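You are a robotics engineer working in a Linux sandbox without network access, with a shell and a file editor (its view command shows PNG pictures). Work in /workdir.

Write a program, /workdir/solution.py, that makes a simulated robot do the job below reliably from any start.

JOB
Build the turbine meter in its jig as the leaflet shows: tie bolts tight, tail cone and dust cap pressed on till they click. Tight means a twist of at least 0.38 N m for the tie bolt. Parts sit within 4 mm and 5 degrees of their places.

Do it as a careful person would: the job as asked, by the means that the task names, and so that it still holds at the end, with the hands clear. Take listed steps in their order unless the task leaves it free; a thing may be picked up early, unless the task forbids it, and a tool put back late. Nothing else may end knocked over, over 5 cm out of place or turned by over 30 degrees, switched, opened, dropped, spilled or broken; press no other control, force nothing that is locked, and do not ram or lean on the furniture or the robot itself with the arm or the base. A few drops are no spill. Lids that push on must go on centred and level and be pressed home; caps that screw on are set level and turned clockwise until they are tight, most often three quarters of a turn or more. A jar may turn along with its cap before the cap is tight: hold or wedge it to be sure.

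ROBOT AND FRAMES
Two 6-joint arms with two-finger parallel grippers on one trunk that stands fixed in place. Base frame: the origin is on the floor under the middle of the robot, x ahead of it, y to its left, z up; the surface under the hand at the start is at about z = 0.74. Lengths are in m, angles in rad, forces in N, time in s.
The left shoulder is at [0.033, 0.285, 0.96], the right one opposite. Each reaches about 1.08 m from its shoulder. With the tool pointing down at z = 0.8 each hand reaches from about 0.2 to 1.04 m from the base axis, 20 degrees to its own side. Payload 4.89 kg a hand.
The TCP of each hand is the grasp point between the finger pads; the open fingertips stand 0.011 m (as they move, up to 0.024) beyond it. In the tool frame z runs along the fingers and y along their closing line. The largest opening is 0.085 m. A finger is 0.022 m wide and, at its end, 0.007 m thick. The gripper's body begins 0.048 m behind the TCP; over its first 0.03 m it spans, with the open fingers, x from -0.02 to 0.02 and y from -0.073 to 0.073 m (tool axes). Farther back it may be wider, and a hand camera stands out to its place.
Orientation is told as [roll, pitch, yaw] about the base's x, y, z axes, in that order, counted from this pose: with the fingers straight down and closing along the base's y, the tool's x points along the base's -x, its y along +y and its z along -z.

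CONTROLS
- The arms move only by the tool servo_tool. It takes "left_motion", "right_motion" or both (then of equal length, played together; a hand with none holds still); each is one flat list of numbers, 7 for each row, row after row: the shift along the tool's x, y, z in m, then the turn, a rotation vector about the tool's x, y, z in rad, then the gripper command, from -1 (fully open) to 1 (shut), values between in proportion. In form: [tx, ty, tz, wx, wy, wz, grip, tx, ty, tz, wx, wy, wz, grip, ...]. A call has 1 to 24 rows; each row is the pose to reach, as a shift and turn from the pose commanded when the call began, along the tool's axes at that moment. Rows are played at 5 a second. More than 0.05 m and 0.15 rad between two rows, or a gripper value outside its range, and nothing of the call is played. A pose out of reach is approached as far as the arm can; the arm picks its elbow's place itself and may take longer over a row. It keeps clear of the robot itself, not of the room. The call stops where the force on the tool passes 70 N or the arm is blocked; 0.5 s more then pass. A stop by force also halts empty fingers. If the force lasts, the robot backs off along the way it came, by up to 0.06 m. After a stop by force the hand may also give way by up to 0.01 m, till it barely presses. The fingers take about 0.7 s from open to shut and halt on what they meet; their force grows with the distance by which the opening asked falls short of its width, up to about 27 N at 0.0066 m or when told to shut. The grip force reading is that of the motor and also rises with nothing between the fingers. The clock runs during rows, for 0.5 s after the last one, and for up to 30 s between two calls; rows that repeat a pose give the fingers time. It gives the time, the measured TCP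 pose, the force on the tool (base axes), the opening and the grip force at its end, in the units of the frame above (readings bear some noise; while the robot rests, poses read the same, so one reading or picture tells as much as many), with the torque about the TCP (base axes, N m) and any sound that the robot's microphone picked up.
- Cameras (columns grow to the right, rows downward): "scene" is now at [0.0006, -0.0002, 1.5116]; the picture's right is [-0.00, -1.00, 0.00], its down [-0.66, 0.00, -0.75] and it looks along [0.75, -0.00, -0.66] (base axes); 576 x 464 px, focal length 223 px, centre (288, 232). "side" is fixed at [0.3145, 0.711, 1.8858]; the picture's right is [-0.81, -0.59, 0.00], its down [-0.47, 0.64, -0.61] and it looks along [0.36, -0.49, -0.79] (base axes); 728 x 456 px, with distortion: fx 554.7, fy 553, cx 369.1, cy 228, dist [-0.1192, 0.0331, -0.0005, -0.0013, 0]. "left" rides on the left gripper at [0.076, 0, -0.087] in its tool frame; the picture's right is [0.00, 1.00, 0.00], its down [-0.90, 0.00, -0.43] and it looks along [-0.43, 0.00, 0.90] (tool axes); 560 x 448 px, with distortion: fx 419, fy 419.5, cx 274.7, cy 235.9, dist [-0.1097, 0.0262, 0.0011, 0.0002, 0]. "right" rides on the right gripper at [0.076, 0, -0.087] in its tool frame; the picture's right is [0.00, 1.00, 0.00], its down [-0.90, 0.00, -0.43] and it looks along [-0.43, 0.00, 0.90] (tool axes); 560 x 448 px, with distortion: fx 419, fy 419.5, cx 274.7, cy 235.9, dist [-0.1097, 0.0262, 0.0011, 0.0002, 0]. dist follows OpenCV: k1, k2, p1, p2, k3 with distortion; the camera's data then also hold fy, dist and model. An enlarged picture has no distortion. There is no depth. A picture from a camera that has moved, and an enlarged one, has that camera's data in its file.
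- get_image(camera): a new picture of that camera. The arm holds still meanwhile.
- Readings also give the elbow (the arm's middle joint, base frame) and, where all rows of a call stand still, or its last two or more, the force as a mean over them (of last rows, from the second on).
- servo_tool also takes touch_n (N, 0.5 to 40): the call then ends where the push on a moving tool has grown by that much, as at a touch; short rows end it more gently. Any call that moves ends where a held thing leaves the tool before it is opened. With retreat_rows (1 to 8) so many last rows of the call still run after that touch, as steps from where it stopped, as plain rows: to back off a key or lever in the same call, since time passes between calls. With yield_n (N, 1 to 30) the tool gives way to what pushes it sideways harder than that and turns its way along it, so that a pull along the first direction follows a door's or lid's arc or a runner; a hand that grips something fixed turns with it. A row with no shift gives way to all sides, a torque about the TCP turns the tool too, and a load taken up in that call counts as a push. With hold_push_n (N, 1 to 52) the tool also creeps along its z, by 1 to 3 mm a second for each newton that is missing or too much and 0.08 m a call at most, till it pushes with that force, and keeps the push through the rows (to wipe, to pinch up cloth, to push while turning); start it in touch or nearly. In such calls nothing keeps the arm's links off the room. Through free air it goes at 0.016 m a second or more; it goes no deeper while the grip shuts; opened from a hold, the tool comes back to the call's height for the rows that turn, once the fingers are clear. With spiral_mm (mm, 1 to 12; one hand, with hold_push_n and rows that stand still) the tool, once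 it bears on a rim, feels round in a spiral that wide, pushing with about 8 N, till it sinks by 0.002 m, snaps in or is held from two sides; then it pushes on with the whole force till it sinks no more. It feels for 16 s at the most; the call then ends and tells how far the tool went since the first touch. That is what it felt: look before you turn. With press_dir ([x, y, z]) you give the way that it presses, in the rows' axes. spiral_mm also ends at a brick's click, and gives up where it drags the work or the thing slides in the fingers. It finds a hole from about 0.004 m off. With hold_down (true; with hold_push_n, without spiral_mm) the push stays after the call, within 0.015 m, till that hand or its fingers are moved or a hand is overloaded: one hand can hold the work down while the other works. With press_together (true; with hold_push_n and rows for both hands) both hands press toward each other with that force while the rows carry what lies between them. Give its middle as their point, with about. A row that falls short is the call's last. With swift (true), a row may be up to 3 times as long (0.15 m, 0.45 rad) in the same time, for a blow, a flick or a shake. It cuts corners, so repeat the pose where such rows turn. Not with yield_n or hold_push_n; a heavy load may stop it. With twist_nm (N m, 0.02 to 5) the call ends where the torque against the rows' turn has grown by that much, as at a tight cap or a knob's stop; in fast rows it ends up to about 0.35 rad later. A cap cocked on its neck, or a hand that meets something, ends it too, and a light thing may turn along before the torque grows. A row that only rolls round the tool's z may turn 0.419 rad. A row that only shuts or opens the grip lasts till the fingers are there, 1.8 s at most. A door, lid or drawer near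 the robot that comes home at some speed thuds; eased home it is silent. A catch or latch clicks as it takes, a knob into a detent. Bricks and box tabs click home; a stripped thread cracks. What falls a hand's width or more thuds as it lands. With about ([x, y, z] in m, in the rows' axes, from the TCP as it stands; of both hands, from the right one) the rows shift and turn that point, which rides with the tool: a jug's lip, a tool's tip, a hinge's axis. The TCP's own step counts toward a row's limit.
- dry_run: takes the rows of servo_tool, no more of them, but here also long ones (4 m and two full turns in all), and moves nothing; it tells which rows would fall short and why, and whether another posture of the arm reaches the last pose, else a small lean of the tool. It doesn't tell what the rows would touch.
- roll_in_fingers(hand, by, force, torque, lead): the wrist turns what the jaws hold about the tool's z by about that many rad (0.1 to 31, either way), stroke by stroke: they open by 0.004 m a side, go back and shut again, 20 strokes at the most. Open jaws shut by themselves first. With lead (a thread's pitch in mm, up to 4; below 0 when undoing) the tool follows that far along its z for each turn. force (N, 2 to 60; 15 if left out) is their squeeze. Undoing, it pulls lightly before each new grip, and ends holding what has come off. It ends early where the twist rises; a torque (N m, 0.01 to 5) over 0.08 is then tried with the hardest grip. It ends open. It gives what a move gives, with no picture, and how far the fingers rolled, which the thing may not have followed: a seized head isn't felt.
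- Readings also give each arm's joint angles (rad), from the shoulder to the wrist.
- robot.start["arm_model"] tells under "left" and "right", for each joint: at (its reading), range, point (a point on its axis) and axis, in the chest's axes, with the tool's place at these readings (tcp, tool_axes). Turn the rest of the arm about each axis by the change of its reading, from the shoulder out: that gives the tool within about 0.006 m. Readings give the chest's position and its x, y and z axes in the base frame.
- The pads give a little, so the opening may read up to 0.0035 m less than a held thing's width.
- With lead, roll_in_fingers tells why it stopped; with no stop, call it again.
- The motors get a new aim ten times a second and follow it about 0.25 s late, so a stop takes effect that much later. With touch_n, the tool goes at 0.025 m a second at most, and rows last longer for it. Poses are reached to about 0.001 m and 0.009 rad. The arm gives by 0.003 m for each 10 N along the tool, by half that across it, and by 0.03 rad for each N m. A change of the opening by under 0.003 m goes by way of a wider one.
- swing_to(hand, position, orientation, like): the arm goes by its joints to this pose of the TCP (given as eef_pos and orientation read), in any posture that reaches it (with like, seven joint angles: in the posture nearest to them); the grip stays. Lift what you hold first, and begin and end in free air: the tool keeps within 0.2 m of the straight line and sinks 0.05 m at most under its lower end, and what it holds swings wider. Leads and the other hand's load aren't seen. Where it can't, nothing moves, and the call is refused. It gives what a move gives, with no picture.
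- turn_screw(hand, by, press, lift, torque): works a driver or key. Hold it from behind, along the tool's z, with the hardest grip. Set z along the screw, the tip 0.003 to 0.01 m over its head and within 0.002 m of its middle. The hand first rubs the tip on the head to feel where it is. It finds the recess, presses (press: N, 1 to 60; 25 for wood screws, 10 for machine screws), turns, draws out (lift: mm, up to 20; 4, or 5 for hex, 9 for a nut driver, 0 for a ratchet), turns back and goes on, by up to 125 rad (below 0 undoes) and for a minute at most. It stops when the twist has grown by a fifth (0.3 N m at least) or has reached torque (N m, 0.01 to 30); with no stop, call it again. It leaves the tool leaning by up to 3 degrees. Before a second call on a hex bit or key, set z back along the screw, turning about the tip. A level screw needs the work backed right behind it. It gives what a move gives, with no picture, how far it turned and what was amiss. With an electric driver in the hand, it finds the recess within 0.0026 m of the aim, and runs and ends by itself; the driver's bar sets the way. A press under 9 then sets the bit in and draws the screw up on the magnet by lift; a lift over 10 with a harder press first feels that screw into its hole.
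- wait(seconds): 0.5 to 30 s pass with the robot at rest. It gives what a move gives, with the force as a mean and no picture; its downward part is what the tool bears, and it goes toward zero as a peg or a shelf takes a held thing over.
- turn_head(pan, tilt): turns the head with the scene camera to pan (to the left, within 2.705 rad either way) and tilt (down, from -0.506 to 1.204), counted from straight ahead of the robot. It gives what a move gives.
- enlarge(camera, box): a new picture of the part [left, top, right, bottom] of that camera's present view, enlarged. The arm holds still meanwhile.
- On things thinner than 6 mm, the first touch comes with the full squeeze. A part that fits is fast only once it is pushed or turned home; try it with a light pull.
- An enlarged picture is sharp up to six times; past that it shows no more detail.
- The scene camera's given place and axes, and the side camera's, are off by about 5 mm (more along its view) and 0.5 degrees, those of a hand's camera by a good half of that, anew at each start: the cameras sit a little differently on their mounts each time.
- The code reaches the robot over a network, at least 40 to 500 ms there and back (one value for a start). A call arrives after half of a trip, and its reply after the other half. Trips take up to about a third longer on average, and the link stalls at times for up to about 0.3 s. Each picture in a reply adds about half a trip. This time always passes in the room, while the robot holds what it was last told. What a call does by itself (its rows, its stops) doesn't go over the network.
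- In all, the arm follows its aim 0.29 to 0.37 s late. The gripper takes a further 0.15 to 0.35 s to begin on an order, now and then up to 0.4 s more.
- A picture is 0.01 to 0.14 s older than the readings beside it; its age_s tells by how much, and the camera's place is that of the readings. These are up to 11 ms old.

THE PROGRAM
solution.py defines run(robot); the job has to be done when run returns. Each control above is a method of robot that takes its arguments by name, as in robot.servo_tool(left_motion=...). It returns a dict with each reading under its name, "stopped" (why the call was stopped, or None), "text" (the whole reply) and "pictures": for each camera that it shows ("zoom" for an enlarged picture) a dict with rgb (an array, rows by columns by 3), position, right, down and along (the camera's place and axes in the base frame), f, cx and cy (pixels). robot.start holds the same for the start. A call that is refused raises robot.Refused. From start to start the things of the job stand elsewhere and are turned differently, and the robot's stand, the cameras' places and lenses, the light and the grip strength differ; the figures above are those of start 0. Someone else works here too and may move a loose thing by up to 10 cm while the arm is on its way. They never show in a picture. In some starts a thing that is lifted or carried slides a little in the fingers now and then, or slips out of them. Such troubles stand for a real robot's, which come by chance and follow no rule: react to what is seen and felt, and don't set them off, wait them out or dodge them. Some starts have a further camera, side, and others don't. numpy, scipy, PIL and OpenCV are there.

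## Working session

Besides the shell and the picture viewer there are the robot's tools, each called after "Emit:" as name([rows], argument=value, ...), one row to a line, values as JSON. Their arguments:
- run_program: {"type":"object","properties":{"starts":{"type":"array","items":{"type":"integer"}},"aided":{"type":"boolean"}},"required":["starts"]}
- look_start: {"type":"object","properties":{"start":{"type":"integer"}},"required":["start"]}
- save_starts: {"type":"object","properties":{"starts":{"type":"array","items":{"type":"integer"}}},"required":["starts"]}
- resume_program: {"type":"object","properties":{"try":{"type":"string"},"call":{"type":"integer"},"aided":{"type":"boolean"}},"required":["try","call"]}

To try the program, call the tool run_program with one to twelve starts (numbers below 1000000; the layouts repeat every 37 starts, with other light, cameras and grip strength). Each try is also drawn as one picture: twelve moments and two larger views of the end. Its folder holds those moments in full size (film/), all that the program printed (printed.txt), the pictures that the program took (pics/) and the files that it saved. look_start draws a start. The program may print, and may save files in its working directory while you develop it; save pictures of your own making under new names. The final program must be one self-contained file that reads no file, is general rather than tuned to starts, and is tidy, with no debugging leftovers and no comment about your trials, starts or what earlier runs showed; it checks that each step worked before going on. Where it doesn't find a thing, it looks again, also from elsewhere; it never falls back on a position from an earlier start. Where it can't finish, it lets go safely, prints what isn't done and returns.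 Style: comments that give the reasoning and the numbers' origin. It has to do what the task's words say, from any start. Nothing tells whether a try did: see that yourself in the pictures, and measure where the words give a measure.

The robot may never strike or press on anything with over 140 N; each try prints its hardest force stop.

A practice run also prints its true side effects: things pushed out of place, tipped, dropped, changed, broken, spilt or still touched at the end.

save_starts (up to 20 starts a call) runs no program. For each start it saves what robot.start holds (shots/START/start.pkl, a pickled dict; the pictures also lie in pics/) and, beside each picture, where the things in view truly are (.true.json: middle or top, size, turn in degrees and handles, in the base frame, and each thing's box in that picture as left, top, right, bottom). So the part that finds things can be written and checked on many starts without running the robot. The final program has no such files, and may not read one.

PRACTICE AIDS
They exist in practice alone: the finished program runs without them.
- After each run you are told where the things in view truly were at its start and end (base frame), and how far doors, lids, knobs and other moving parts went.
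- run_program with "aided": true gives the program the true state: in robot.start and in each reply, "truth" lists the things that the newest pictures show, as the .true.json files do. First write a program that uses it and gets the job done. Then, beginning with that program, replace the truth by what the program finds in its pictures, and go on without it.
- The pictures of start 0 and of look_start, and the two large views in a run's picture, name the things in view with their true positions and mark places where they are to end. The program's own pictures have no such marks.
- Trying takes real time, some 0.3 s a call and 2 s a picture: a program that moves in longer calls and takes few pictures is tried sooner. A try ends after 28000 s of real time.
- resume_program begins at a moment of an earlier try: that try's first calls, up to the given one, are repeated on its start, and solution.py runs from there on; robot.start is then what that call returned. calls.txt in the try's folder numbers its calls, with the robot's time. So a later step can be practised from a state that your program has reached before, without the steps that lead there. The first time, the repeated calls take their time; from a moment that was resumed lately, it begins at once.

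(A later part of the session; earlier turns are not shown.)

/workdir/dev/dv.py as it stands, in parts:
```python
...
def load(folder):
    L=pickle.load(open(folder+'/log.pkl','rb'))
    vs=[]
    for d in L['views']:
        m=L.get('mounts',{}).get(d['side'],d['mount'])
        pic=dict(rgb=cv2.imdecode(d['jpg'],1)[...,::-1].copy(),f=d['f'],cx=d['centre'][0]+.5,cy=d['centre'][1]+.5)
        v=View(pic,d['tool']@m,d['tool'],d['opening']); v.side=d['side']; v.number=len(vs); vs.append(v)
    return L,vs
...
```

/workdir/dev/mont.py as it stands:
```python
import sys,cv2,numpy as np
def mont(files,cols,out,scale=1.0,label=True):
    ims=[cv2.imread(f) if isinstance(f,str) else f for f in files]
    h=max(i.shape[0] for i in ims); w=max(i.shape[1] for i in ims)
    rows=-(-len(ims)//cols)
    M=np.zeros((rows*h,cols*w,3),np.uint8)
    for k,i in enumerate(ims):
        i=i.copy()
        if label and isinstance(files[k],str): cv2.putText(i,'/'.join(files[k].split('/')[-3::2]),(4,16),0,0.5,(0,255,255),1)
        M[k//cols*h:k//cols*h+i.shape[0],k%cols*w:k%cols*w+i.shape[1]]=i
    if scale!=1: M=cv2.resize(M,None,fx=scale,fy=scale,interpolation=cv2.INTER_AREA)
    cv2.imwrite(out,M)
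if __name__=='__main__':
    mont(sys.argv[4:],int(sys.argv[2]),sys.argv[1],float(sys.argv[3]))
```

```bash
cd /workdir; cat src/g_hands.py src/h_key.py src/i_job.py
```

```text
# --------------------------------------------------------------------------
# Picking and placing
# --------------------------------------------------------------------------

class Hands(Bench):
    def approach(self, part, goal, stances):
        """Plans a grasp and hovers before it, till a look from there bears the plan out."""
        for _ in range(4):
            grasp, before = self.plan(part, goal, stances or part.stances()), part.frame
            if grasp is None:
                raise Awkward(f"no grasp suits the {part.name}")
            note("plan", part.name, grasp.arm.side, grasp.opening / MM, grasp.arm.posture(part.frame @ grasp.hold), part.frame @ grasp.hold, grasp.seat @ grasp.hold)
            hover = part.frame @ shifted(grasp.hold, way_in(grasp.hold) * HOVER)
            self.travel(grasp.arm, hover, grasp.opening)
            if not self.locate(grasp.arm, part):
                raise Trouble(f"the {part.name} is not where it was seen")
            change = inverse(before) @ part.frame
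            if np.linalg.norm(change[:3, 3]) < 3 * MM and np.linalg.norm(turn_vector(change)) < 4 * DEG:
                return grasp
        raise Trouble(f"the looks at the {part.name} don't agree")

    def pick(self, part, goal, stances=None):
        """Grips the part and lifts it. Gives the Grasp as it came out."""
        grasp = self.approach(part, goal, stances)
        arm, hold, way = grasp.arm, grasp.hold, way_in(grasp.hold)

        def back(distance):
            return part.frame @ shifted(hold, way * distance)

        # The pause just short of the part takes out the arm's play. Should the part have been
        # moved meanwhile, the fingers stop on it at 5 N.
        tips = (0, 0, tip_reach(part.width))
        stopped = arm.steer(back(part.zone[1] - part.tips + 6 * MM), tips, step=0.005, touch_n=5)
        for _ in range(3):
            stopped = stopped or arm.steer(back(0), tips, step=0.003, touch_n=5)
            miss = np.linalg.norm(carry(arm.tool, tips) - carry(back(0), tips))
            if miss < 1.2 * MM:
                break
        note("down", (inverse(part.frame) @ arm.tool - hold)[:3, 3] / MM, arm.reply["stopped"])
        if miss < 2.5 * MM:
            arm.grip(0)
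        note("grip", arm.opening / MM, arm.force, arm.read("grasp_force"))
        if not arm.holds(part.width):
            arm.grip(grasp.opening)
            arm.move(back(HOVER))
            self.locate(arm, part)
            raise Trouble(f"the fingers didn't get the {part.name}")
        hold = inverse(part.frame) @ arm.tool
        hold = hold @ pose((0, (part.shape.middle - hold[:3, 3]) @ hold[:3, 1], 0))  # closing centres it
        part.frame, part.propped = None, False
        arm.move(shifted(arm.aim, UP * HOVER), step=0.01)
        self.mind(arm, part)
        return grasp._replace(hold=hold)

    def mind(self, arm, part):
        if not arm.holds(part.width) or "left the tool" in (arm.reply["stopped"] or ""):
            raise Trouble(f"the {part.name} slipped out of the fingers")

    def measure_hold(self, arm, part, hold, mark):
        """How the part sits in the fingers now. It may have slid along the pads, and turned there."""
        shape = part.shape
        view = arm.look(part.middle(arm.tool @ inverse(hold)), 2 * shape.span + shape.height / 2 + 0.02)
        guess, pads = view.tool @ inverse(hold), carry(view.tool, (0, 0, tip_reach(part.width)))
        views, normal = [view], UP
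        # The hand's own camera lies in the plane of the pads. How a rod lies in that plane
        # shows only from the side.
        if shape in (BOLT, KEY):
            views, normal = views + [self.side_view(arm, part.middle(guess), mark)], view.tool[:3, 1]
        best = 0.0, guess
        for slid, turned in sorted(itertools.product((0, 3, 6, 9), range(-24, 25, 6)),
                                   key=lambda each: each[0] + abs(each[1])):
            frame = nudged(guess, np.r_[-UP * slid * MM, view.tool[:3, 1] * turned * DEG], pads)
            frame = views[-1].slide(shape, frame, 5 * MM, grain=0.3 * MM, normal=normal)[1]
            trial = refine(views, shape, frame, (5 * MM, 5 * MM, 1.5 * MM, 0.02, 0.1, 0.1), view.tool[:3, :3])
            if trial[0] > best[0] + 0.02:
                best = trial
            if best[0] > 0.8:
                break
        match, frame = best
        note("hold", part.name, match, view.tool[:3, :3].T @ (frame[:3, 3] - guess[:3, 3]) / MM, view.tool[:3, :3].T @ turn_vector(frame @ inverse(guess)) / DEG, view=view, shape=shape, fit=frame)
        if len(views) > 1: note("hold2", part.name, view=views[1], shape=shape, fit=frame)
        if match < 0.4:
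            raise Awkward(f"the {part.name} can't be made out in the fingers")
        if not shape.period:  # a round part's turn is ours to choose
            frame = pose(frame[:3, 3], swing(guess[:3, 2], frame[:3, 2]) @ guess[:3, :3])
        return inverse(frame) @ view.tool

    def bring(self, grasp, part, goal):
        """Carries the part to just over the goal, and measures it there. Gives the true Grasp."""
        arm, hold, _, seat = grasp
        for _ in range(3):
            over = shifted(seat, rising(seat) * (goal.entry + ABOVE)) @ hold
            self.travel(arm, over, below=max(np.linalg.norm(hold[:3, 3]), 0.025))
            self.mind(arm, part)
            before, hold = hold, self.measure_hold(arm, part, hold, goal.mark)
            change = inverse(before) @ hold
            if np.linalg.norm(change[:3, 3]) < 4 * MM and np.linalg.norm(turn_vector(change)) < 3 * DEG:
                return grasp._replace(hold=hold, seat=seat)
            seat = self.best_seat(arm, part, hold, goal)[1]
            if seat is None:
                break
        raise Awkward(f"the {part.name} has slid too far in the fingers")

    def aim(self, grasp, goal):
        """Steers the part's foot to 3 mm over where it enters, and to within 0.5 mm of the axis."""
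        arm, hold, _, seat = grasp
        foot = inverse(hold)[:3, 3]
        for height in np.array([8, 3, 3, 3]) * MM:
            spot = shifted(seat, rising(seat) * (goal.entry + height))
            arm.steer(spot @ hold, foot, step=0.004)
            error = carry(arm.tool, foot) - spot[:3, 3]
            if height < 5 * MM and np.hypot(*error[:2]) < 0.5 * MM:
                break
        note("aim", error / MM)

    def lower(self, grasp, part, goal):
        """Lowers the part till it bears. Gives the Grasp with which it went home."""
        for attempt in range(4):
            grasp = self.bring(grasp, part, goal)
            arm, hold, _, seat = grasp
            self.aim(grasp, goal)
            self.mind(arm, part)
            clicks = arm.clicks

            def height():
                return (arm.tool @ inverse(hold))[2, 3] - seat[2, 3]

            def home():
                return height() < goal.drop + 1.5 * MM or arm.clicks > clicks

            # 2.5 mm too far makes about 4 N, as the arm gives.
            arm.move(shifted(seat, -rising(seat) * 2.5 * MM) @ hold, step=max(1.5 * MM, goal.entry / 40), touch_n=6)
            note("lowered", ((arm.tool @ inverse(hold))[:3, 3] - seat[:3, 3]) / MM, arm.force, brief(arm.reply))
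            self.mind(arm, part)
            if part.shape is BOLT and home() and not arm.reply["stopped"]:
                # Beside its thread a bolt sinks on unresisted.
                if not arm.move(shifted(seat, -rising(seat) * 6 * MM) @ hold, step=1 * MM, touch_n=3):
                    note("no thread", height() / MM, arm.force)
                    arm.move(shifted(arm.aim, rising(seat) * (goal.entry + ABOVE - height())), step=0.005)
                    continue
                note("thread", height() / MM, arm.force)
            if not home() and (attempt > 0 or part.shape in (CONE, CAP)) and part.shape not in (BOLT, KEY):
                if part.shape in (CONE, CAP) and height() < 6 * MM:
                    arm.move(shifted(seat, -UP * 0.012) @ hold, step=1 * MM, touch_n=20)
                    note("pressed", height() / MM, arm.force, brief(arm.reply))
                    return grasp
                arm.take(self.robot.servo_tool(**{arm.side + "_motion": [0, 0, 0, 0, 0, 0, 1] * 2}, hold_push_n=8, spiral_mm=3, press_dir=[float(x) for x in -arm.aim[2, :3]]))
                note("spiral", height() / MM, arm.force, brief(arm.reply))
            if home():
                return grasp
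            arm.move(shifted(arm.aim, rising(seat) * (goal.entry + ABOVE - height())), step=0.005)
        raise Awkward(f"the {part.name} doesn't go home")

    def release(self, grasp, part):
        arm, hold, _, seat = grasp
        arm.move(shifted(arm.tool, UP * 0.5 * MM))
        arm.grip(part.width + 8 * MM)
        arm.move(shifted(arm.aim, seat[:3, :3] @ way_in(hold) * RETREAT), step=0.012)

    def check(self, arm, part, seat):
        """Measures where the part has come to rest, and says whether that is on the seat."""
        view = self.close_view(arm, part, seat, 0.015)
        frame = view.slide(part.shape, seat, 2 * MM, grain=0.3 * MM)[1]
        match, free = refine([view], part.shape, frame, (2 * MM, 2 * MM, 2 * MM, 0.1, 0.1, 0.1))
        offset = part.middle(free) - part.middle(seat)
        lean = np.linalg.norm(np.cross(free[:3, 2], seat[:3, 2]))
        # Knowing the height makes the place the more exact.
        part.frame, part.propped = refine([view], part.shape, frame, STANDING)[1], True
        note("check", part.name, match, offset / MM, lean / DEG, (inverse(self.board) @ part.frame)[:3, 3] / MM, turn_vector(free @ inverse(seat))[2] / DEG, view=view, shape=part.shape, fit=free)
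        return match > MATCHED and np.linalg.norm(offset) < 3 * MM and lean < 3.5 * DEG

    def put(self, grasp, part, goal):
        """Puts the held part on the goal, and checks that it is there."""
        grasp = self.lower(grasp, part, goal)
        self.release(grasp, part)
        if not self.check(grasp.arm, part, grasp.seat):
            note("NOT SEATED")
            print("not seated:", part.name)
        return grasp


# --------------------------------------------------------------------------
# The hex key
# --------------------------------------------------------------------------

SLANT = 30 * DEG
FLAT = 60 * DEG


class Tightening(Hands):
    def arc(self, arm, hold, head):
        """The longest clockwise stroke that the hand can make with the key on this bolt head.

        Gives the angle at which it starts, and its length.
        """
        cloud, step = self.obstacles(head[:3, 3]), 5 * DEG
        best, first = (0.0, 0.0), None
        for angle in np.arange(0, -4 * np.pi, -step):
            tool = spun(head, angle) @ hold
            if arm.strain(tool, UP * 0.015) < 1.2 and clearance(tool, 6 * MM, cloud) > 0.01:
                first = angle if first is None else first
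                best = max(best, (first, first - angle), key=lambda each: each[1])
            else:
                first = None
        return best

    def take_key(self, key, heads):
        """Takes the key off its rails, stands it in an empty sleeve and takes it by its bend."""
        hold = shifted(key.grasp(np.pi, SLANT), UP * 4 * MM)
        arm = max(self.workers, key=lambda each: min(
            [each.posture(self.sleeves[1].frame @ pose((0, 0, 0.15), TOOL_DOWN))[0] + 0.15]
            + [self.arc(each, hold, head)[1] / 100 for head in heads]))
        for sleeve in (self.sleeves[1], self.sleeves[0], self.sleeves[2]):
            cloud = self.obstacles(sleeve.frame[:3, 3], key, sleeve)
            seats = [seat for seat in turns(sleeve.frame) if arm.strain(seat @ hold, UP * HOVER) < 0.8
                     and passage(seat @ hold, UP * HOVER, 0.02, cloud) > 6 * MM]
            goal = seats and self.goal(key, seats, [sleeve])
            if goal and self.plan(key, goal, key.side_stances()):
                break
        else:
            raise Trouble("the key can't be stood in a sleeve")
        stood = self.put(self.pick(key, goal, key.side_stances()), key, goal)
        back = self.goal(key, [stood.seat], [sleeve])
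        workers, self.workers = self.workers, [arm]
        grasp = self.pick(key, back, [(0, hold)])
        self.workers = workers
        return grasp, back

    def return_key(self, grasp, key, back):
        self.put(grasp, key, back)
        goal = self.goal(key, [self.board @ KEY_PLACE], self.rails)._replace(mark=back.mark)
        self.put(self.pick(key, goal, key.side_stances()), key, goal)


# --------------------------------------------------------------------------
# The job
# --------------------------------------------------------------------------

# The leaflet's order, with the height of each part's foot over the board and how
# far it may drop onto its seat (mm).
STEPS = [("gasket", 14, 6), ("inlet spool", 18, 0), ("flow straightener", 28, 14),
         ("gasket", 48, 6), ("shaft carrier", 52, 0),
         ("bearing", 78, 0), ("rotor", 86, 0), ("bearing", 100, 0), ("tail cone", 108, 0),
         ("gasket", 66, 6), ("clear housing", 70, 0), ("pick-up collar", 80, 0),
         ("gasket", 120, 6), ("outlet flange", 124, 0)]
CAP_HEIGHT = 149
BOLT_START = 13 * MM  # a bolt's foot, resting on the thread in the base


class Job(Tightening):
    def find(self, name):
        """A loose part of this name whose place is known."""
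        for _ in range(4):
            for part in self.loose:
                if part.name == name and part.frame is not None:
                    return part
            self.survey()
        raise Trouble(f"the {name} can't be found")

    def fit(self, name, frame, drop):
        """Fits a part of this name to the stack."""
        for attempt in range(6):
            part = self.find(name)
            goal = self.goal(part, turns(frame, part.shape.period), self.stack, drop)
            try:
                self.put(self.pick(part, goal), part, goal)
            except Awkward:
                raise
            except Trouble as trouble:
                note("TROUBLE", trouble)
                print(trouble)
                for arm in self.arms:
                    if arm.asked == 0:
                        arm.look()
                        arm.grip(part.width + 8 * MM)
                continue
            self.loose.remove(part)
            self.stack.append(part)
            return part
        raise Trouble(f"the {name} is not fitted")

    def stack_up(self, name, height, drop):
        """Fits a part on the meter's axis."""
        host = [thing for thing in self.stack if thing.shape in (BASE, SPOOL, CARRIER, HOUSING, FLANGE)][-1]
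        place = (inverse(self.board) @ host.frame)[:2, 3]
        # The spigots leave about 1 mm of play, of which 0.4 mm keep the stack from wandering.
        if name in ("inlet spool", "shaft carrier", "clear housing", "outlet flange"):
            place -= unit(place) * min(np.linalg.norm(place), 0.4 * MM)
        yaw = np.pi if name == "pick-up collar" else 0  # the leaflet shows its probe at the front
        return self.fit(name, self.board @ pose((*place, height * MM), about_z(yaw)), drop * MM)

    def set_bolt(self, flange, angle):
        """Sets a bolt through the flange's lug into the base's."""
        hole = carry(self.board, about_z(angle) @ [BOLT_CIRCLE, 0, BOLT_START])
        lugs = carry(flange.frame, [about_z(each) @ [BOLT_CIRCLE, 0, 0.012] for each in LUG_ANGLES])
        lug = min(lugs, key=lambda each: np.linalg.norm(each - hole))
        return self.fit("tie bolt", pose(hole, swing(UP, unit(lug - hole))), 3 * MM)
```

```bash
cd /workdir; cat dev/log.py dev/t5.py dev/dv.py dev/ev.py dev/fake.py
```

```text
# ---- development aids
import pickle, time
np.set_printoptions(suppress=True, precision=2, linewidth=200)
LOG = {"views": [], "events": [], "moves": [], "lines": []}
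STATE = {}
SHAPE_NAMES = {id(v): k for k, v in list(globals().items()) if isinstance(v, Shape)}
_look, _take = Arm.look, Arm.take
def _logged_look(self, *a, **k):
    v = _look(self, *a, **k)
    LOG["views"].append(dict(side=self.side, jpg=cv2.imencode(".png", v.rgb[..., ::-1])[1], f=v.f, centre=v.centre, tool=v.tool,
                             opening=v.opening, mount=self.mount, clock=self.reply["clock"]))
    v.number = len(LOG["views"]) - 1
    return v
def _logged_take(self, reply, *a, **k):
    _take(self, reply, *a, **k)
    STATE["clock"] = reply["clock"]
    LOG["moves"].append(dict(side=self.side, goal=a[0] if a else None, tool=self.tool, joints=self.read("joint angles"), force=self.force,
                             moment=self.read("moment"), opening=self.opening, text=reply["text"], clock=reply["clock"], stopped=reply["stopped"]))
Arm.look, Arm.take = _logged_look, _logged_take
def _fmt(x):
    if isinstance(x, np.ndarray) and x.shape == (4, 4):
        up = x if x[2, 2] > 0 else x @ pose(axes=TOOL_DOWN)
        return "(%.1f %.1f %.1f l%.1f y%.0f)" % (*x[:3, 3] * 1000, lean_of(up) / DEG, yaw_of(up) / DEG)
    if isinstance(x, np.ndarray) and x.ndim == 0:
        x = float(x)
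    if isinstance(x, (np.ndarray, tuple, list)):
        return "[" + " ".join(_fmt(y) for y in x) + "]"
    if isinstance(x, (float, np.floating)):
        return "%.2f" % x
    return str(x).replace("\n", " | ")
def note(*a, view=None, shape=None, fit=None):
    line = "%5.0f " % STATE.get("clock", 0) + " ".join(_fmt(x) for x in a)
    if view is not None:
        line += " #%d" % view.number
        LOG["events"].append(dict(camera=view.camera, hands=view.hands, what=a[0], name=a[1], view=view.number, shape=SHAPE_NAMES.get(id(shape)), fit=fit, line=line,
                                  screens=[(SHAPE_NAMES[id(t.shape)], t.frame) for t in view.screens]))
    LOG["lines"].append(line)
def save_log(job=None):
    if job is not None and job.board is not None:
        LOG["board"] = job.board
        LOG["mounts"] = {a.side: a.mount for a in job.arms}
    pickle.dump(LOG, open("log.pkl", "wb"))
    open("notes.txt", "w").write("\n".join(LOG["lines"]) + "\n")

class Counting:
    """Counts the calls, so that snapshots can be matched with calls.txt."""
    def __init__(self, robot, count=0): self._robot, self.count = robot, count
    def __getattr__(self, name):
        thing = getattr(self._robot, name)
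        if name in ("start", "Refused"): return thing
        def call(**k):
            self.count += 1
            return thing(**k)
        return call
def brief(reply):
    return " | ".join(l.split("; the commanded")[0] for l in reply["text"].split("\n") if l.strip() and not any(w in l for w in ("joints allow", "eef_pos", "orientation:", "elbow", "joint angles", "chest", "head pan", "clock", "grip_width", "grasp_force", "wrist_force", "_moment", "mean force")))

STARTS = {0.5278: 0, 0.5741: 1, 0.5431: 2, 0.5586: 3, 0.5105: 4, 0.6767: 5, 0.5511: 6, 0.6919: 7, 0.6179: 8, 0.6212: 9, 0.664: 10, 0.6204: 11}
def which(robot):
    x = robot.start["left_eef_pos"][0]
    return STARTS[min(STARTS, key=lambda k: abs(k - x))]

def bare_bolt(job, angle, strokes=2):
    """Set a bolt in the bare base and start it by the fingers."""
    bolt = job.find("tie bolt")
    frame = job.board @ pose(about_z(angle) @ [BOLT_CIRCLE, 0, BOLT_START])
    goal = job.goal(bolt, turns(frame), job.stack, 3 * MM)
    stances = [(abs(p - 24) / 8, bolt.grasp(y * DEG, p * DEG)) for y in range(0, 360, 15) for p in (24,)]
    grasp = job.lower(job.pick(bolt, goal, stances), bolt, goal)
    arm, hold, _, seat = grasp
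    job.loose.remove(bolt)
    first, length = job.arc(arm, hold, seat)
    first = first - 2 * np.pi * np.floor(first / (2 * np.pi))
    note("finger arc", first / DEG, length / DEG)
    now, last = 0.0, max(first - length, -2.0)
    first = min(first, 2.0)
    down = [float(x) for x in -hold[2, :3]]
    for k in range(strokes):
        base = shifted(seat, UP * ((arm.tool @ inverse(hold))[2, 3] - seat[2, 3]))
        arm.aim = spun(base, now) @ hold
        arm.play([spun(base, a) @ hold for a in np.linspace(now, last, 2 + int((now - last) / 0.1))[1:]], hold_push_n=3, press_dir=down)
        note("finger", (inverse(job.board) @ arm.tool @ inverse(hold)), arm.force, brief(arm.reply))
        if k == strokes - 1: break
        arm.aim = arm.tool
        arm.grip(0.021)
        base = shifted(seat, UP * ((arm.tool @ inverse(hold))[2, 3] - seat[2, 3]))
        arm.play([spun(base, a) @ hold for a in np.linspace(last, first, 2 + int((first - last) / 0.12))[1:]])
        arm.steer(spun(base, first) @ hold)
        arm.grip(0)
        now = first
    seat = spun(shifted(seat, UP * ((arm.tool @ inverse(hold))[2, 3] - seat[2, 3])), last * (strokes > 0))
    arm.aim = arm.tool
    job.release(grasp._replace(seat=seat), bolt)
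    job.check(arm, bolt, seat)
    bolt.frame = shifted(job.board @ pose(about_z(angle) @ [BOLT_CIRCLE, 0, 0]), UP * (seat[2, 3] - job.board[2, 3]))
    job.stack.append(bolt)
    return bolt

def twist(arm, tip):
    return (arm.read("moment") + np.cross(arm.tool[:3, 3] - tip, arm.force))[2]

def tip_look(job, arm, key, hold, bolt):
    tip = (arm.tool @ inverse(hold))[:3, 3]
    view = arm.look(tip - UP * 4 * MM, 0.035)
    return view

def key_test(job, s, bolt):
    key = job.find("hex key")
    head = pose(carry(bolt.frame, UP * 0.138))
    grasp, back = job.take_key(key, [head])
    job.stack.remove(bolt)
    arm, hold = grasp.arm, grasp.hold
    first, length = job.arc(arm, hold, head)
    stroke = FLAT * int((length - 6 * DEG) / FLAT) + 6 * DEG
    if s == 10: stroke = 126 * DEG
    first -= (length - stroke) / 2
    note("arc", arm.side, first / DEG, length / DEG, stroke / DEG)
    def at(angle, z): return spun(shifted(head, UP * z), angle) @ hold
    def tip(): return (arm.tool @ inverse(hold))[:3, 3]
    def orbit(a, b, z, step): return [at(x, z) for x in np.linspace(a, b, 2 + int(abs(b - a) / step))[1:]]
    def measure():
        nonlocal hold
        hold = job.measure_hold(arm, key, hold, Thing(BOLT, shifted(head, -UP * 0.138)))
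        view = tip_look(job, arm, key, hold, bolt)
        guess = view.tool @ inverse(hold)
        m, frame = refine([view], KEY, guess, (2 * MM, 2 * MM, 0.01 * MM, 1e-4, 1e-4, 1e-4))
        note("tip", "key", m, view.tool[:3, :3].T @ (frame - guess)[:3, 3] / MM, view=view, shape=KEY, fit=frame)
        view.screens = [Thing(KEY, frame)]
        return view
    job.travel(arm, at(first - stroke, 0.012), below=0.09)
    v1 = measure()
    arm.play(orbit(first - stroke, first - stroke + 100 * DEG, 0.012, 0.12))
    arm.move(arm.aim)
    v2 = measure()
    m, frame = refine([v1, v2], BOLT, bolt.frame, (2 * MM, 2 * MM, 2 * MM, 1e-4, 1e-4, 1e-4), whole=False)
    note("head", "bolt", m, (frame - bolt.frame)[:3, 3] / MM, inverse(job.board) @ frame, view=v2, shape=BOLT, fit=frame)
    head = pose(carry(frame, UP * 0.138))
    arm.play(orbit(first - stroke + 100 * DEG, first, 0.012, 0.12))
    down = [float(x) for x in -hold[2, :3]]
    def set_on(angle, off=(0, 0, 0)):
        for _ in range(3):
            arm.steer(shifted(at(angle, 1.5 * MM), off), inverse(hold)[:3, 3], step=0.004)
            error = tip() - head[:3, 3] - off
            if np.hypot(*error[:2]) < 0.3 * MM: break
        arm.steer(shifted(at(angle, -6 * MM), off), inverse(hold)[:3, 3], step=0.7 * MM, touch_n=3)
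        note("set", error[:2] / MM, (tip() - head[:3, 3]) / MM, arm.force, brief(arm.reply))
    def drive(a, b, step, off=(0, 0, 0), **options):
        if abs(a - b) > 22.5 * step:
            angle, stopped = drive(a, (a + b) / 2, step, off, **options)
            if stopped: return angle, stopped
            a = (a + b) / 2
        z = tip()[2] - head[2, 3]
        arm.aim = shifted(at(a, z), off)
        stopped = arm.play([shifted(t, off) for t in orbit(a, b, z, step)], hold_push_n=4, press_dir=down, **options)
        angle = a + wrap(yaw_of(arm.tool @ inverse(hold)) - (a + b) / 2) + (b - a) / 2
        note("drive", (a - angle) / DEG, (tip() - head[:3, 3]) / MM, arm.force, twist(arm, tip()), arm.opening / MM, brief(arm.reply))
        return angle, stopped
    def lift(a, b):
        arm.aim = arm.tool
        z = tip()[2] - head[2, 3]
        arm.play([shifted(arm.tool, UP * (7 * MM - z) * f) for f in (0.5, 1, 1)] + orbit(a, b, 7 * MM, 0.13))
    tight = False
    for k in range(26):
        set_on(first)
        if k < 2: note("look", "set", view=tip_look(job, arm, key, hold, bolt))
        angle, stopped = drive(first, first - stroke, 0.12, twist_nm=0.2)
        if k < 2: note("look", "driven", view=tip_look(job, arm, key, hold, bolt))
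        if stopped:
            for _ in range(8):
                arm.rest(1.0)
                note("rest", twist(arm, tip()), arm.force, arm.opening / MM, arm.read("grasp_force"), yaw_of(arm.tool @ inverse(hold)) / DEG)
                if abs(twist(arm, tip())) > 0.6: break
                angle, _ = drive(angle, angle - 3 * DEG, 0.02)
            note("look", "tight", view=tip_look(job, arm, key, hold, bolt))
            angle, _ = drive(angle, angle + 8 * DEG, 0.03)
            tight = True
        lift(angle, first)
        if tight or k % 3 == 0:
            arm.move(arm.aim)
            view = measure()
        head = shifted(head, -UP * (first - angle) * 1.25 * MM / (2 * np.pi) * (k > 0 or 0.7))
        if tight or k % 3 == 0:
            m, frame = refine([view], BOLT, shifted(head, -UP * 0.138), (0.01 * MM, 0.01 * MM, 4 * MM, 1e-4, 1e-4, 1e-4), whole=False, reaches=np.r_[2 * MM, COARSE_TO_FINE])
            note("headz", "bolt", m, (frame[2, 3] + 0.138 - head[2, 3]) / MM, inverse(job.board) @ frame, view=view, shape=BOLT, fit=frame)
            if m > 0.5: head = pose(carry(frame, UP * 0.138))
        if tight: break
        if k == 5 and frame[2, 3] - job.board[2, 3] > 0.0115: break
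    # capture range
    for off in ((0, 0, 0), (0.6, 0, 0), (0, 1.0, 0), (-1.5, 0, 0)):
        off = np.array(off) * MM
        note("offset", off / MM)
        set_on(first, off)
        angle, stopped = drive(first, first - 90 * DEG, 0.07, off, twist_nm=0.12)
        lift(angle, first)
    arm.move(at(first, 0.03))
    job.return_key(grasp._replace(hold=hold), key, back)
    return tight

def run(robot):
    job = Job(Counting(robot))
    s = which(robot)
    try:
        job.find_jig()
        job.survey()
        if s not in (0, 1, 3, 10):
            for step in STEPS:
                flange = job.stack_up(*step)
            for angle in LUG_ANGLES:
                job.set_bolt(flange, angle)
            return
        bolt = bare_bolt(job, 0.0)
        bare_bolt(job, LUG_ANGLES[1], 1)
        bare_bolt(job, LUG_ANGLES[2], 1 if s != 0 else 0)
        print(key_test(job, s, bolt))
    except Exception:
        import traceback; print(traceback.format_exc()[-300:])
    finally:
        save_log(job)
import sys,pickle,time,glob,json,os; sys.path.insert(0,'/workdir/dev')
import sol; from sol import *
from mont import mont
np.set_printoptions(suppress=True,precision=2,linewidth=170)
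def overlay(v,items,k=1,whole=True):
    im=cv2.resize(v.rgb[...,::-1],None,fx=k,fy=k,interpolation=cv2.INTER_CUBIC).copy()
    for shape,T in items:
        P,uv,n=v.outline(shape,T,whole)
        if not len(P): continue
        d,ok=v.nearest_edges(uv,n,max(1.5,0.25e-3*v.scale(P.mean(0))))
        for u,o in zip((uv+0.5)*k-0.5,ok): cv2.circle(im,(int(round(u[0]*16)),int(round(u[1]*16))),14,(0,255,0) if o else (255,0,255),-1,cv2.LINE_AA,4)
    return im
def show(T): return '%s lean %.1f yaw %.1f'%(T[:3,3]*1000,lean_of(T)/DEG,yaw_of(T)/DEG)

def load(folder):
    L=pickle.load(open(folder+'/log.pkl','rb'))
    vs=[]
    for d in L['views']:
        m=L.get('mounts',{}).get(d['side'],d['mount'])
        pic=dict(rgb=cv2.imdecode(d['jpg'],1)[...,::-1].copy(),f=d['f'],cx=d['centre'][0]+.5,cy=d['centre'][1]+.5)
        v=View(pic,d['tool']@m,d['tool'],d['opening']); v.side=d['side']; v.number=len(vs); vs.append(v)
    return L,vs
def truth(start): 
    out={}
    for f in glob.glob('/workdir/shots/%d/pics/*.true.json'%(start%37)):
        for t in json.load(open(f))['things']: out[(t['name'],tuple(t['centre']))]=t
    return list(out.values())
from dv import *
def events(folder,numbers,out='/workdir/pics/m.png',cols=3,scale=0.8):
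    L,vs=load(folder); ims=[]
    for n in numbers:
        v=vs[n]; e=[e for e in L['events'] if e['view']==n]
        if e:
            e=e[-1]; v.camera=e.get('camera',v.camera); v.hands=e.get('hands',v.hands); v.screens=[Thing(getattr(sol,s),f) for s,f in e['screens']]
            im=overlay(v,[(getattr(sol,e['shape']),e['fit'])]) if e['shape'] else v.rgb[...,::-1].copy(); cv2.putText(im,e['line'][:60],(2,14),0,.5,(0,255,255))
        else: im=v.rgb[...,::-1].copy()
        ims.append(im)
    mont(ims,min(cols,len(ims)),out,scale)
if __name__=='__main__': events('/workdir/runs/'+sys.argv[1],[int(x) for x in sys.argv[2:]])
"""Offline: plan all steps from the true layout, to check the planner."""
from dv import *
import sol
sol.note=lambda *a,**k:None
class R: pass
def job_for(s):
    r=R(); r.start=pickle.load(open('/workdir/shots/%d/start.pkl'%s,'rb')); j=Job(r)
    j.board=pickle.load(open('/workdir/runs/008_start%d/log.pkl'%s,'rb'))['board']
    j.workers=[a for a in j.arms if np.hypot(*(j.board[:3,3]-a.shoulder)[:2])<0.97]
    for p,T in zip(j.loose,pickle.load(open('/workdir/dev/layout%d.pkl'%s,'rb'))): p.frame=T
    j.furnish()
    return j
def tell(part,g):
    if g is None: return part.name[-5:]+' NONE'
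    return '%s %s p%.0f r%.0f/%.0f%s'%(part.name[-4:],g.arm.side[0],np.arcsin(-g.hold[2,0])/DEG,g.arm.posture(part.frame@g.hold)[1]/DEG,g.arm.posture(g.seat@g.hold)[1]/DEG,' narrow' if g.opening-part.width<0.01 else '')
if __name__=='__main__':
  for s in map(int,sys.argv[1:]):
    j=job_for(s); out=[]; t0=time.time()
    def fit(name,frame,drop):
        part=j.find(name); goal=j.goal(part,turns(frame,part.shape.period),j.stack,drop); g=j.plan(part,goal,part.stances())
        out.append(tell(part,g)); part.frame=frame; j.loose.remove(part); j.stack.append(part); return part
    j.fit=fit
    for st in STEPS: fl=j.stack_up(*st)
    for a in LUG_ANGLES: j.set_bolt(fl,a)
    key=j.find('hex key'); out.append('\n   ')
    for sl in j.sleeves:
        key.frame=j.board@KEY_PLACE
        g=j.plan(key,j.goal(key,sl.frame,[sl],None,0),key.stances()); out.append(tell(key,g))
        if g:
            key.frame=g.seat; side=[(abs(abs(p) - 55) / 20, key.grasp(y * DEG, p * DEG)) for y in (-90, 90) for p in (-60, -55, -50, 50, 55, 60)]
            out.append(tell(key,j.plan(key,j.goal(key,j.board@KEY_PLACE,j.rails,2*np.pi,0),side)))
    j.stack_up('dust cap',149,0)
    print(s,'%.0fs'%(time.time()-t0),' | '.join(out),flush=True)
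```

```bash
cd /workdir; grep -n -E "arc|set |drive|head|hold |tip " runs/015_start0/notes.txt | cut -c1-170 | sed -n 1,95p
```

```text
19:  119 hold tie bolt 0.49 [-0.52 -0.26 -0.73] [0.02 -0.11 -0.25] #18
23:  132 finger arc 115.00 210.00
32:  182 hold tie bolt 0.49 [1.25 -0.01 0.57] [-0.02 0.48 0.20] #22
36:  200 finger arc 135.00 245.00
44:  228 hold tie bolt 0.47 [-0.56 0.55 -0.23] [-0.04 -0.12 0.48] #26
48:  247 finger arc 155.00 295.00
55:  276 hold hex key 0.56 [0.61 -0.27 -0.90] [0.12 -0.31 0.21] #30
60:  294 hold hex key 0.64 [-0.39 0.16 1.84] [-0.08 0.04 0.22] #32
65:  321 hold hex key 0.70 [-0.48 -0.06 1.07] [0.07 -1.11 0.01] #34
75:  363 arc right -454.50 185.00 126.00
77:  368 hold hex key 0.69 [-2.32 0.50 0.14] [-0.41 -0.52 0.31] #38
79:  368 tip key 0.95 [3.23 -0.19 -1.86] #40
81:  383 hold hex key 0.72 [1.82 -0.25 -2.62] [0.01 1.09 -0.58] #41
83:  383 tip key 0.98 [1.90 -0.05 -1.07] #43
84:  383 head bolt 0.69 [-0.36 0.13 -1.88] (42.6 0.1 12.3 l0.0 y0) #43
85:  403 set [0.07 0.07] [0.04 0.07 1.99] [0.10 0.30 0.70] stopped in row 4 (right hand): the force on the tool changed by as much as was asked
86:  403 look set #44
87:  408 drive 126.00 [0.12 -0.10 -2.53] [0.80 -2.30 6.00] 0.00 6.20 
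88:  408 look driven #45
90:  414 hold hex key 0.72 [1.03 -0.00 1.51] [0.06 -0.03 0.40] #46
92:  414 tip key 1.00 [0.82 -0.05 -0.50] #48
93:  414 headz bolt 0.87 0.17 (42.6 0.1 12.2 l0.0 y0) #48
94:  429 set [0.27 -0.07] [0.43 0.32 -4.30] [-0.70 -0.10 1.40] stopped in row 12 (right hand): the force on the tool changed by as much as was asked
95:  429 look set #49
96:  434 drive 125.91 [0.41 -0.50 -4.69] [-0.40 0.50 4.90] 0.02 6.20 
97:  434 look driven #50
98:  443 set [-0.05 -0.28] [0.30 0.10 -4.20] [0.30 1.00 1.00] stopped in row 13 (right hand): the force on the tool changed by as much as was asked
99:  448 drive 126.21 [0.80 -0.46 -4.93] [0.40 -1.40 3.90] -0.00 6.20 
100:  458 set [-0.75 0.04] [-0.66 0.21 0.80] [-0.60 0.90 0.60] stopped in row 5 (right hand): the force on the tool changed by as much as was asked
101:  463 drive 125.94 [0.70 -0.01 -0.03] [2.00 -1.40 3.40] 0.03 6.20 
103:  469 hold hex key 0.76 [0.37 -0.01 -0.19] [-0.05 -0.24 -0.18] #51
105:  469 tip key 0.96 [0.71 -0.02 -0.44] #53
106:  469 headz bolt 0.49 0.53 (42.6 0.1 11.4 l0.0 y0) #53
107:  495 set [0.24 -0.02] [0.52 -0.13 0.41] [-0.10 0.10 0.60] stopped in row 6 (right hand): the force on the tool changed by as much as was asked
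108:  500 drive 125.99 [0.43 -0.01 0.05] [0.90 0.10 3.20] -0.00 6.20 
109:  508 set [-0.25 0.05] [-0.42 -0.05 1.06] [-0.20 0.20 1.50] stopped in row 5 (right hand): the force on the tool changed by as much as was asked
110:  512 drive 126.10 [0.58 -0.70 -4.26] [1.00 -0.20 3.50] -0.02 6.20 
111:  522 set [-0.51 0.28] [-0.51 -0.22 1.24] [-0.40 -1.00 -0.30] stopped in row 4 (right hand): the force on the tool changed by as much as was asked
112:  527 drive 125.96 [0.58 -0.94 0.41] [1.50 0.40 1.90] 0.01 6.20 
114:  533 hold hex key 0.72 [0.16 0.02 0.23] [0.02 -0.19 0.18] #54
116:  533 tip key 0.94 [0.76 -0.02 -0.45] #56
117:  533 headz bolt 0.34 0.01 (42.6 0.1 9.5 l0.0 y0) #56
118:  555 set [1.00 -0.32] [0.78 -0.49 0.64] [0.20 -0.90 -0.30] stopped in row 5 (right hand): the force on the tool changed by as much as was asked
119:  560 drive 126.13 [0.81 -0.60 -3.90] [0.90 0.20 3.00] -0.00 6.20 
120:  569 set [0.19 0.13] [0.54 -0.28 0.29] [0.70 -1.20 -0.90] stopped in row 6 (right hand): the force on the tool changed by as much as was asked
121:  574 drive 125.73 [0.81 -0.34 -4.00] [0.50 0.40 3.40] 0.03 6.20 
122:  584 set [0.10 -0.33] [0.10 -0.34 1.45] [-0.50 1.20 0.40] stopped in row 5 (right hand): the force on the tool changed by as much as was asked
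123:  588 drive 125.96 [0.92 -0.48 -3.63] [-0.40 0.00 4.30] 0.02 6.20 
125:  594 hold hex key 0.72 [0.48 -0.07 0.02] [-0.03 -0.24 -0.28] #57
127:  594 tip key 1.00 [0.46 0.03 -0.27] #59
128:  594 headz bolt 0.28 0.16 (42.6 0.1 8.4 l0.0 y0) #59
129:  619 set [0.12 -0.07] [0.02 -0.17 1.33] [-0.40 -0.30 0.70] stopped in row 4 (right hand): the force on the tool changed by as much as was asked
130:  624 drive 125.93 [0.71 -0.37 0.32] [-0.40 0.00 4.20] 0.00 6.20 
131:  632 set [0.09 -0.16] [0.09 -0.36 1.52] [0.10 0.30 -0.20] stopped in row 4 (right hand): the force on the tool changed by as much as was asked
132:  636 drive 125.91 [0.00 -1.50 1.37] [-1.40 -0.70 3.70] 0.02 6.20 
133:  645 set [0.05 -0.16] [0.13 -0.34 1.67] [0.90 0.20 1.30] stopped in row 4 (right hand): the force on the tool changed by as much as was asked
134:  650 drive 126.05 [0.94 -0.87 -1.34] [-0.50 -0.20 1.10] 0.00 6.20 
136:  656 hold hex key 0.71 [0.96 -0.00 0.51] [0.02 0.53 -0.00] #60
138:  656 tip key 1.00 [0.07 0.05 -0.04] #62
139:  656 headz bolt 0.26 0.34 (42.6 0.1 7.3 l0.0 y0) #62
140:  678 set [-0.29 -0.29] [-0.29 0.41 1.21] [0.10 -0.30 0.40] stopped in row 3 (right hand): the force on the tool changed by as much as was asked
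141:  682 drive 126.14 [-0.38 0.36 1.06] [0.30 -0.50 6.00] 0.01 6.20 
142:  691 set [-0.17 0.22] [-0.16 0.21 1.69] [0.10 -0.30 1.30] stopped in row 5 (right hand): the force on the tool changed by as much as was asked
143:  696 drive 126.22 [0.84 -0.89 -3.40] [1.10 0.80 3.90] 0.02 6.20 
144:  706 set [0.33 -0.11] [-0.61 0.40 1.89] [-0.40 -0.30 1.10] stopped in row 4 (right hand): the force on the tool changed by as much as was asked
145:  710 drive 125.82 [-1.11 1.10 1.88] [-0.10 -1.40 3.80] 0.03 6.20 
147:  716 hold hex key 0.70 [0.86 -0.02 1.01] [-0.00 -0.09 -0.01] #63
149:  716 tip key 0.96 [-0.41 0.07 0.24] #65
150:  716 headz bolt 0.29 0.94 (42.6 0.1 6.5 l0.0 y0) #65
151:  736 set [-0.24 -0.67] [0.28 0.41 0.90] [-0.60 0.00 0.80] stopped in row 6 (right hand): the force on the tool changed by as much as was asked
152:  740 drive 126.07 [0.22 0.53 0.65] [-0.50 -0.20 4.30] -0.01 6.20 
153:  750 set [0.35 0.69] [0.35 0.59 1.26] [-0.30 0.80 0.60] stopped in row 5 (right hand): the force on the tool changed by as much as was asked
154:  755 drive 125.73 [-0.50 0.43 1.16] [0.00 -0.40 4.50] 0.02 6.20 
155:  765 set [0.03 0.56] [-0.01 0.44 1.61] [0.70 -0.10 1.60] stopped in row 4 (right hand): the force on the tool changed by as much as was asked
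156:  770 drive 126.33 [0.29 0.69 1.49] [-0.70 0.00 3.60] 0.02 6.20 
158:  776 hold hex key 0.73 [0.69 0.08 0.24] [-0.15 0.17 -0.11] #66
160:  776 tip key 0.98 [-0.38 0.02 0.22] #68
161:  776 headz bolt 0.26 1.31 (42.6 0.1 5.6 l0.0 y0) #68
162:  803 set [0.60 0.11] [0.50 0.01 1.52] [0.30 0.00 1.60] stopped in row 5 (right hand): the force on the tool changed by as much as was asked
163:  807 drive 126.27 [1.64 -0.75 -3.86] [-0.20 -2.40 4.30] 0.02 6.20 
164:  818 set [-0.07 -0.03] [-0.16 -0.04 1.62] [-0.10 0.50 1.30] stopped in row 4 (right hand): the force on the tool changed by as much as was asked
165:  822 drive 126.10 [-0.53 -0.23 1.56] [-0.20 0.00 3.60] 0.01 6.20 
166:  832 set [-0.26 -0.06] [-0.13 -0.34 1.88] [-0.30 0.10 0.70] stopped in row 5 (right hand): the force on the tool changed by as much as was asked
167:  837 drive 125.90 [0.08 0.30 1.96] [-0.20 -0.20 4.30] 0.01 6.20 
169:  843 hold hex key 0.69 [1.72 0.04 1.01] [0.18 0.34 0.40] #69
171:  843 tip key 0.86 [-0.14 0.01 0.08] #71
172:  843 headz bolt 0.29 0.80 (42.6 0.1 3.8 l0.0 y0) #71
173:  856 set [0.10 -0.03] [0.10 -0.13 0.69] [-0.10 -0.20 0.10] stopped in row 5 (right hand): the force on the tool changed by as much as was asked
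174:  861 drive 125.97 [-0.32 0.37 0.82] [-0.30 -0.30 3.40] 0.04 6.20 
175:  871 set [-0.49 0.65] [-0.49 0.45 1.25] [0.70 1.00 0.60] stopped in row 6 (right hand): the force on the tool changed by as much as was asked
176:  876 drive 125.82 [-0.29 0.92 1.20] [-0.60 0.10 4.60] 0.03 6.20 
177:  886 set [-0.17 0.60] [-0.44 -0.07 1.67] [-0.30 0.50 1.00] stopped in row 5 (right hand): the force on the tool changed by as much as was asked
178:  890 drive 126.40 [-0.49 0.22 1.99] [1.10 -0.90 4.00] 0.01 6.20 
180:  896 hold hex key 0.66 [1.74 -0.07 0.39] [0.04 0.19 -0.08] #72
182:  896 tip key 0.88 [-0.76 0.09 0.46] #74
```

```bash
cd /workdir; cat > dev/slips.py <<'E'
from dv import *
for f in sorted(glob.glob('/workdir/runs/01[0-9]_start*/log.pkl')):
    L=pickle.load(open(f,'rb')); t0=None; n=0; total=0; out=[]
    names=[(float(l.split()[0]),l.split()[2:4]) for l in L['lines'] if l.split()[1]=='plan']
    for k,m in enumerate(L['moves']):
        if 'left the tool' in (m['stopped'] or ''):
            g=[l for l in L['lines'] if l.split()[1]=='grip' and float(l.split()[0])<=m['clock']+1]
            tg=float(g[-1].split()[0]); p=[x for x in L['moves'] if abs(x['clock']-tg)<0.6][-1]
            out.append('   pick#%d %s dt %.1f moved %s %s'%(len(g),[n for t,n in names if t<m['clock']][-1],m['clock']-tg,np.round((m['tool']-p['tool'])[:3,3]*1000), [l for l in m['text'].splitlines() if l.startswith('heard')]))
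    g=[l for l in L['lines'] if l.split()[1]=='grip']
    h=[l for l in L['lines'] if l.split()[1]=='hold']
    big=[l[:90] for l in h if max(abs(float(x)) for x in l.split('[')[1].split(']')[0].split())>2.5 and 'key' not in l]
    if out or big:
        print(f.split('/')[3],len(g),'picks'); print('\n'.join(out+big))
E
cd dev; python3 slips.py
```

```text
010_start0 2 picks
  720 hold tie bolt 0.79 [2.79 -0.21 0.27] [0.11 0.87 -0.45] #2
014_start0 4 picks
  270 hold tie bolt 0.92 [-5.10 -0.08 2.60] [0.04 0.28 -0.38] #24
014_start1 4 picks
   pick#4 ['hex', 'key'] dt 4.4 moved [  4.  -8. 217.] []
  188 hold tie bolt 0.95 [-3.77 0.18 1.11] [-0.01 2.60 0.09] #21
  266 hold tie bolt 0.87 [-3.45 0.75 5.72] [-0.05 0.30 0.51] #25
015_start11 3 picks
   pick#2 ['inlet', 'spool'] dt 5.1 moved [ -7. -93. 182.] []
   pick#3 ['inlet', 'spool'] dt 5.7 moved [  -7. -161.  188.] []
015_start2 17 picks
  822 hold tie bolt 0.36 [-0.37 -0.51 6.34] [0.22 0.11 -0.00] #69
015_start3 1 picks
   pick#1 ['tie', 'bolt'] dt 2.4 moved [-1. -1. 52.] []
015_start5 16 picks
  662 hold tie bolt 0.48 [0.83 0.08 3.36] [-0.02 0.06 0.12] #61
  720 hold tie bolt 0.51 [1.74 -0.11 3.99] [0.01 -0.06 -0.06] #65
015_start7 3 picks
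   pick#1 ['gasket', 'right'] dt 6.1 moved [  79. -119.   36.] ['heard: thud']
  244 hold inlet spool 0.82 [0.25 0.02 4.81] [-0.29 0.23 0.08] #26
```

```bash
cd /workdir; grep -n -E "survey|TROUBLE|locate" runs/015_start11/notes.txt | cut -c1-120 | tail -n +12 | head -20; cd dev; cat > u1.py <<'E'
from dv import *
L,vs=load('/workdir/runs/015_start11'); print(len(vs))
ims=[v.rgb[...,::-1].copy() for v in vs[-24:-16]]
for k,im in enumerate(ims): cv2.putText(im,str(len(vs)-24+k),(4,20),0,.7,(0,255,255))
mont(ims,4,'/workdir/pics/m.png',0.7)
E
python3 u1.py
```

```text
15:  112 locate gasket 0.98 (705.1 -26.8 757.1 l0.1 y-0) 0.00 0.14 0.00 #17
23:  152 locate inlet spool 0.92 (805.7 225.5 745.4 l13.0 y0) -0.06 13.01 0.00 #20
26:  166 TROUBLE the left arm was stopped on its way: stopped in row 8 (left hand): the held thing left the tool; the co
37:  186 survey inlet spool 0.61 (800.7 240.0 739.8 l0.0 y-0)
39:  198 locate inlet spool 0.91 (800.6 239.8 739.8 l0.0 y-0) -0.13 0.20 0.00 #30
42:  213 TROUBLE the left arm was stopped on its way: stopped in row 10 (left hand): the held thing left the tool; the c
53:  232 survey inlet spool 0.19 (799.1 239.2 747.8 l18.7 y-0)
64:  255 survey inlet spool 0.17 (805.9 250.7 739.8 l0.0 y-0)
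75:  280 survey inlet spool 0.23 (801.9 254.2 739.8 l0.0 y-0)
86:  304 survey inlet spool 0.18 (799.0 239.7 747.8 l18.7 y-0)
64
```

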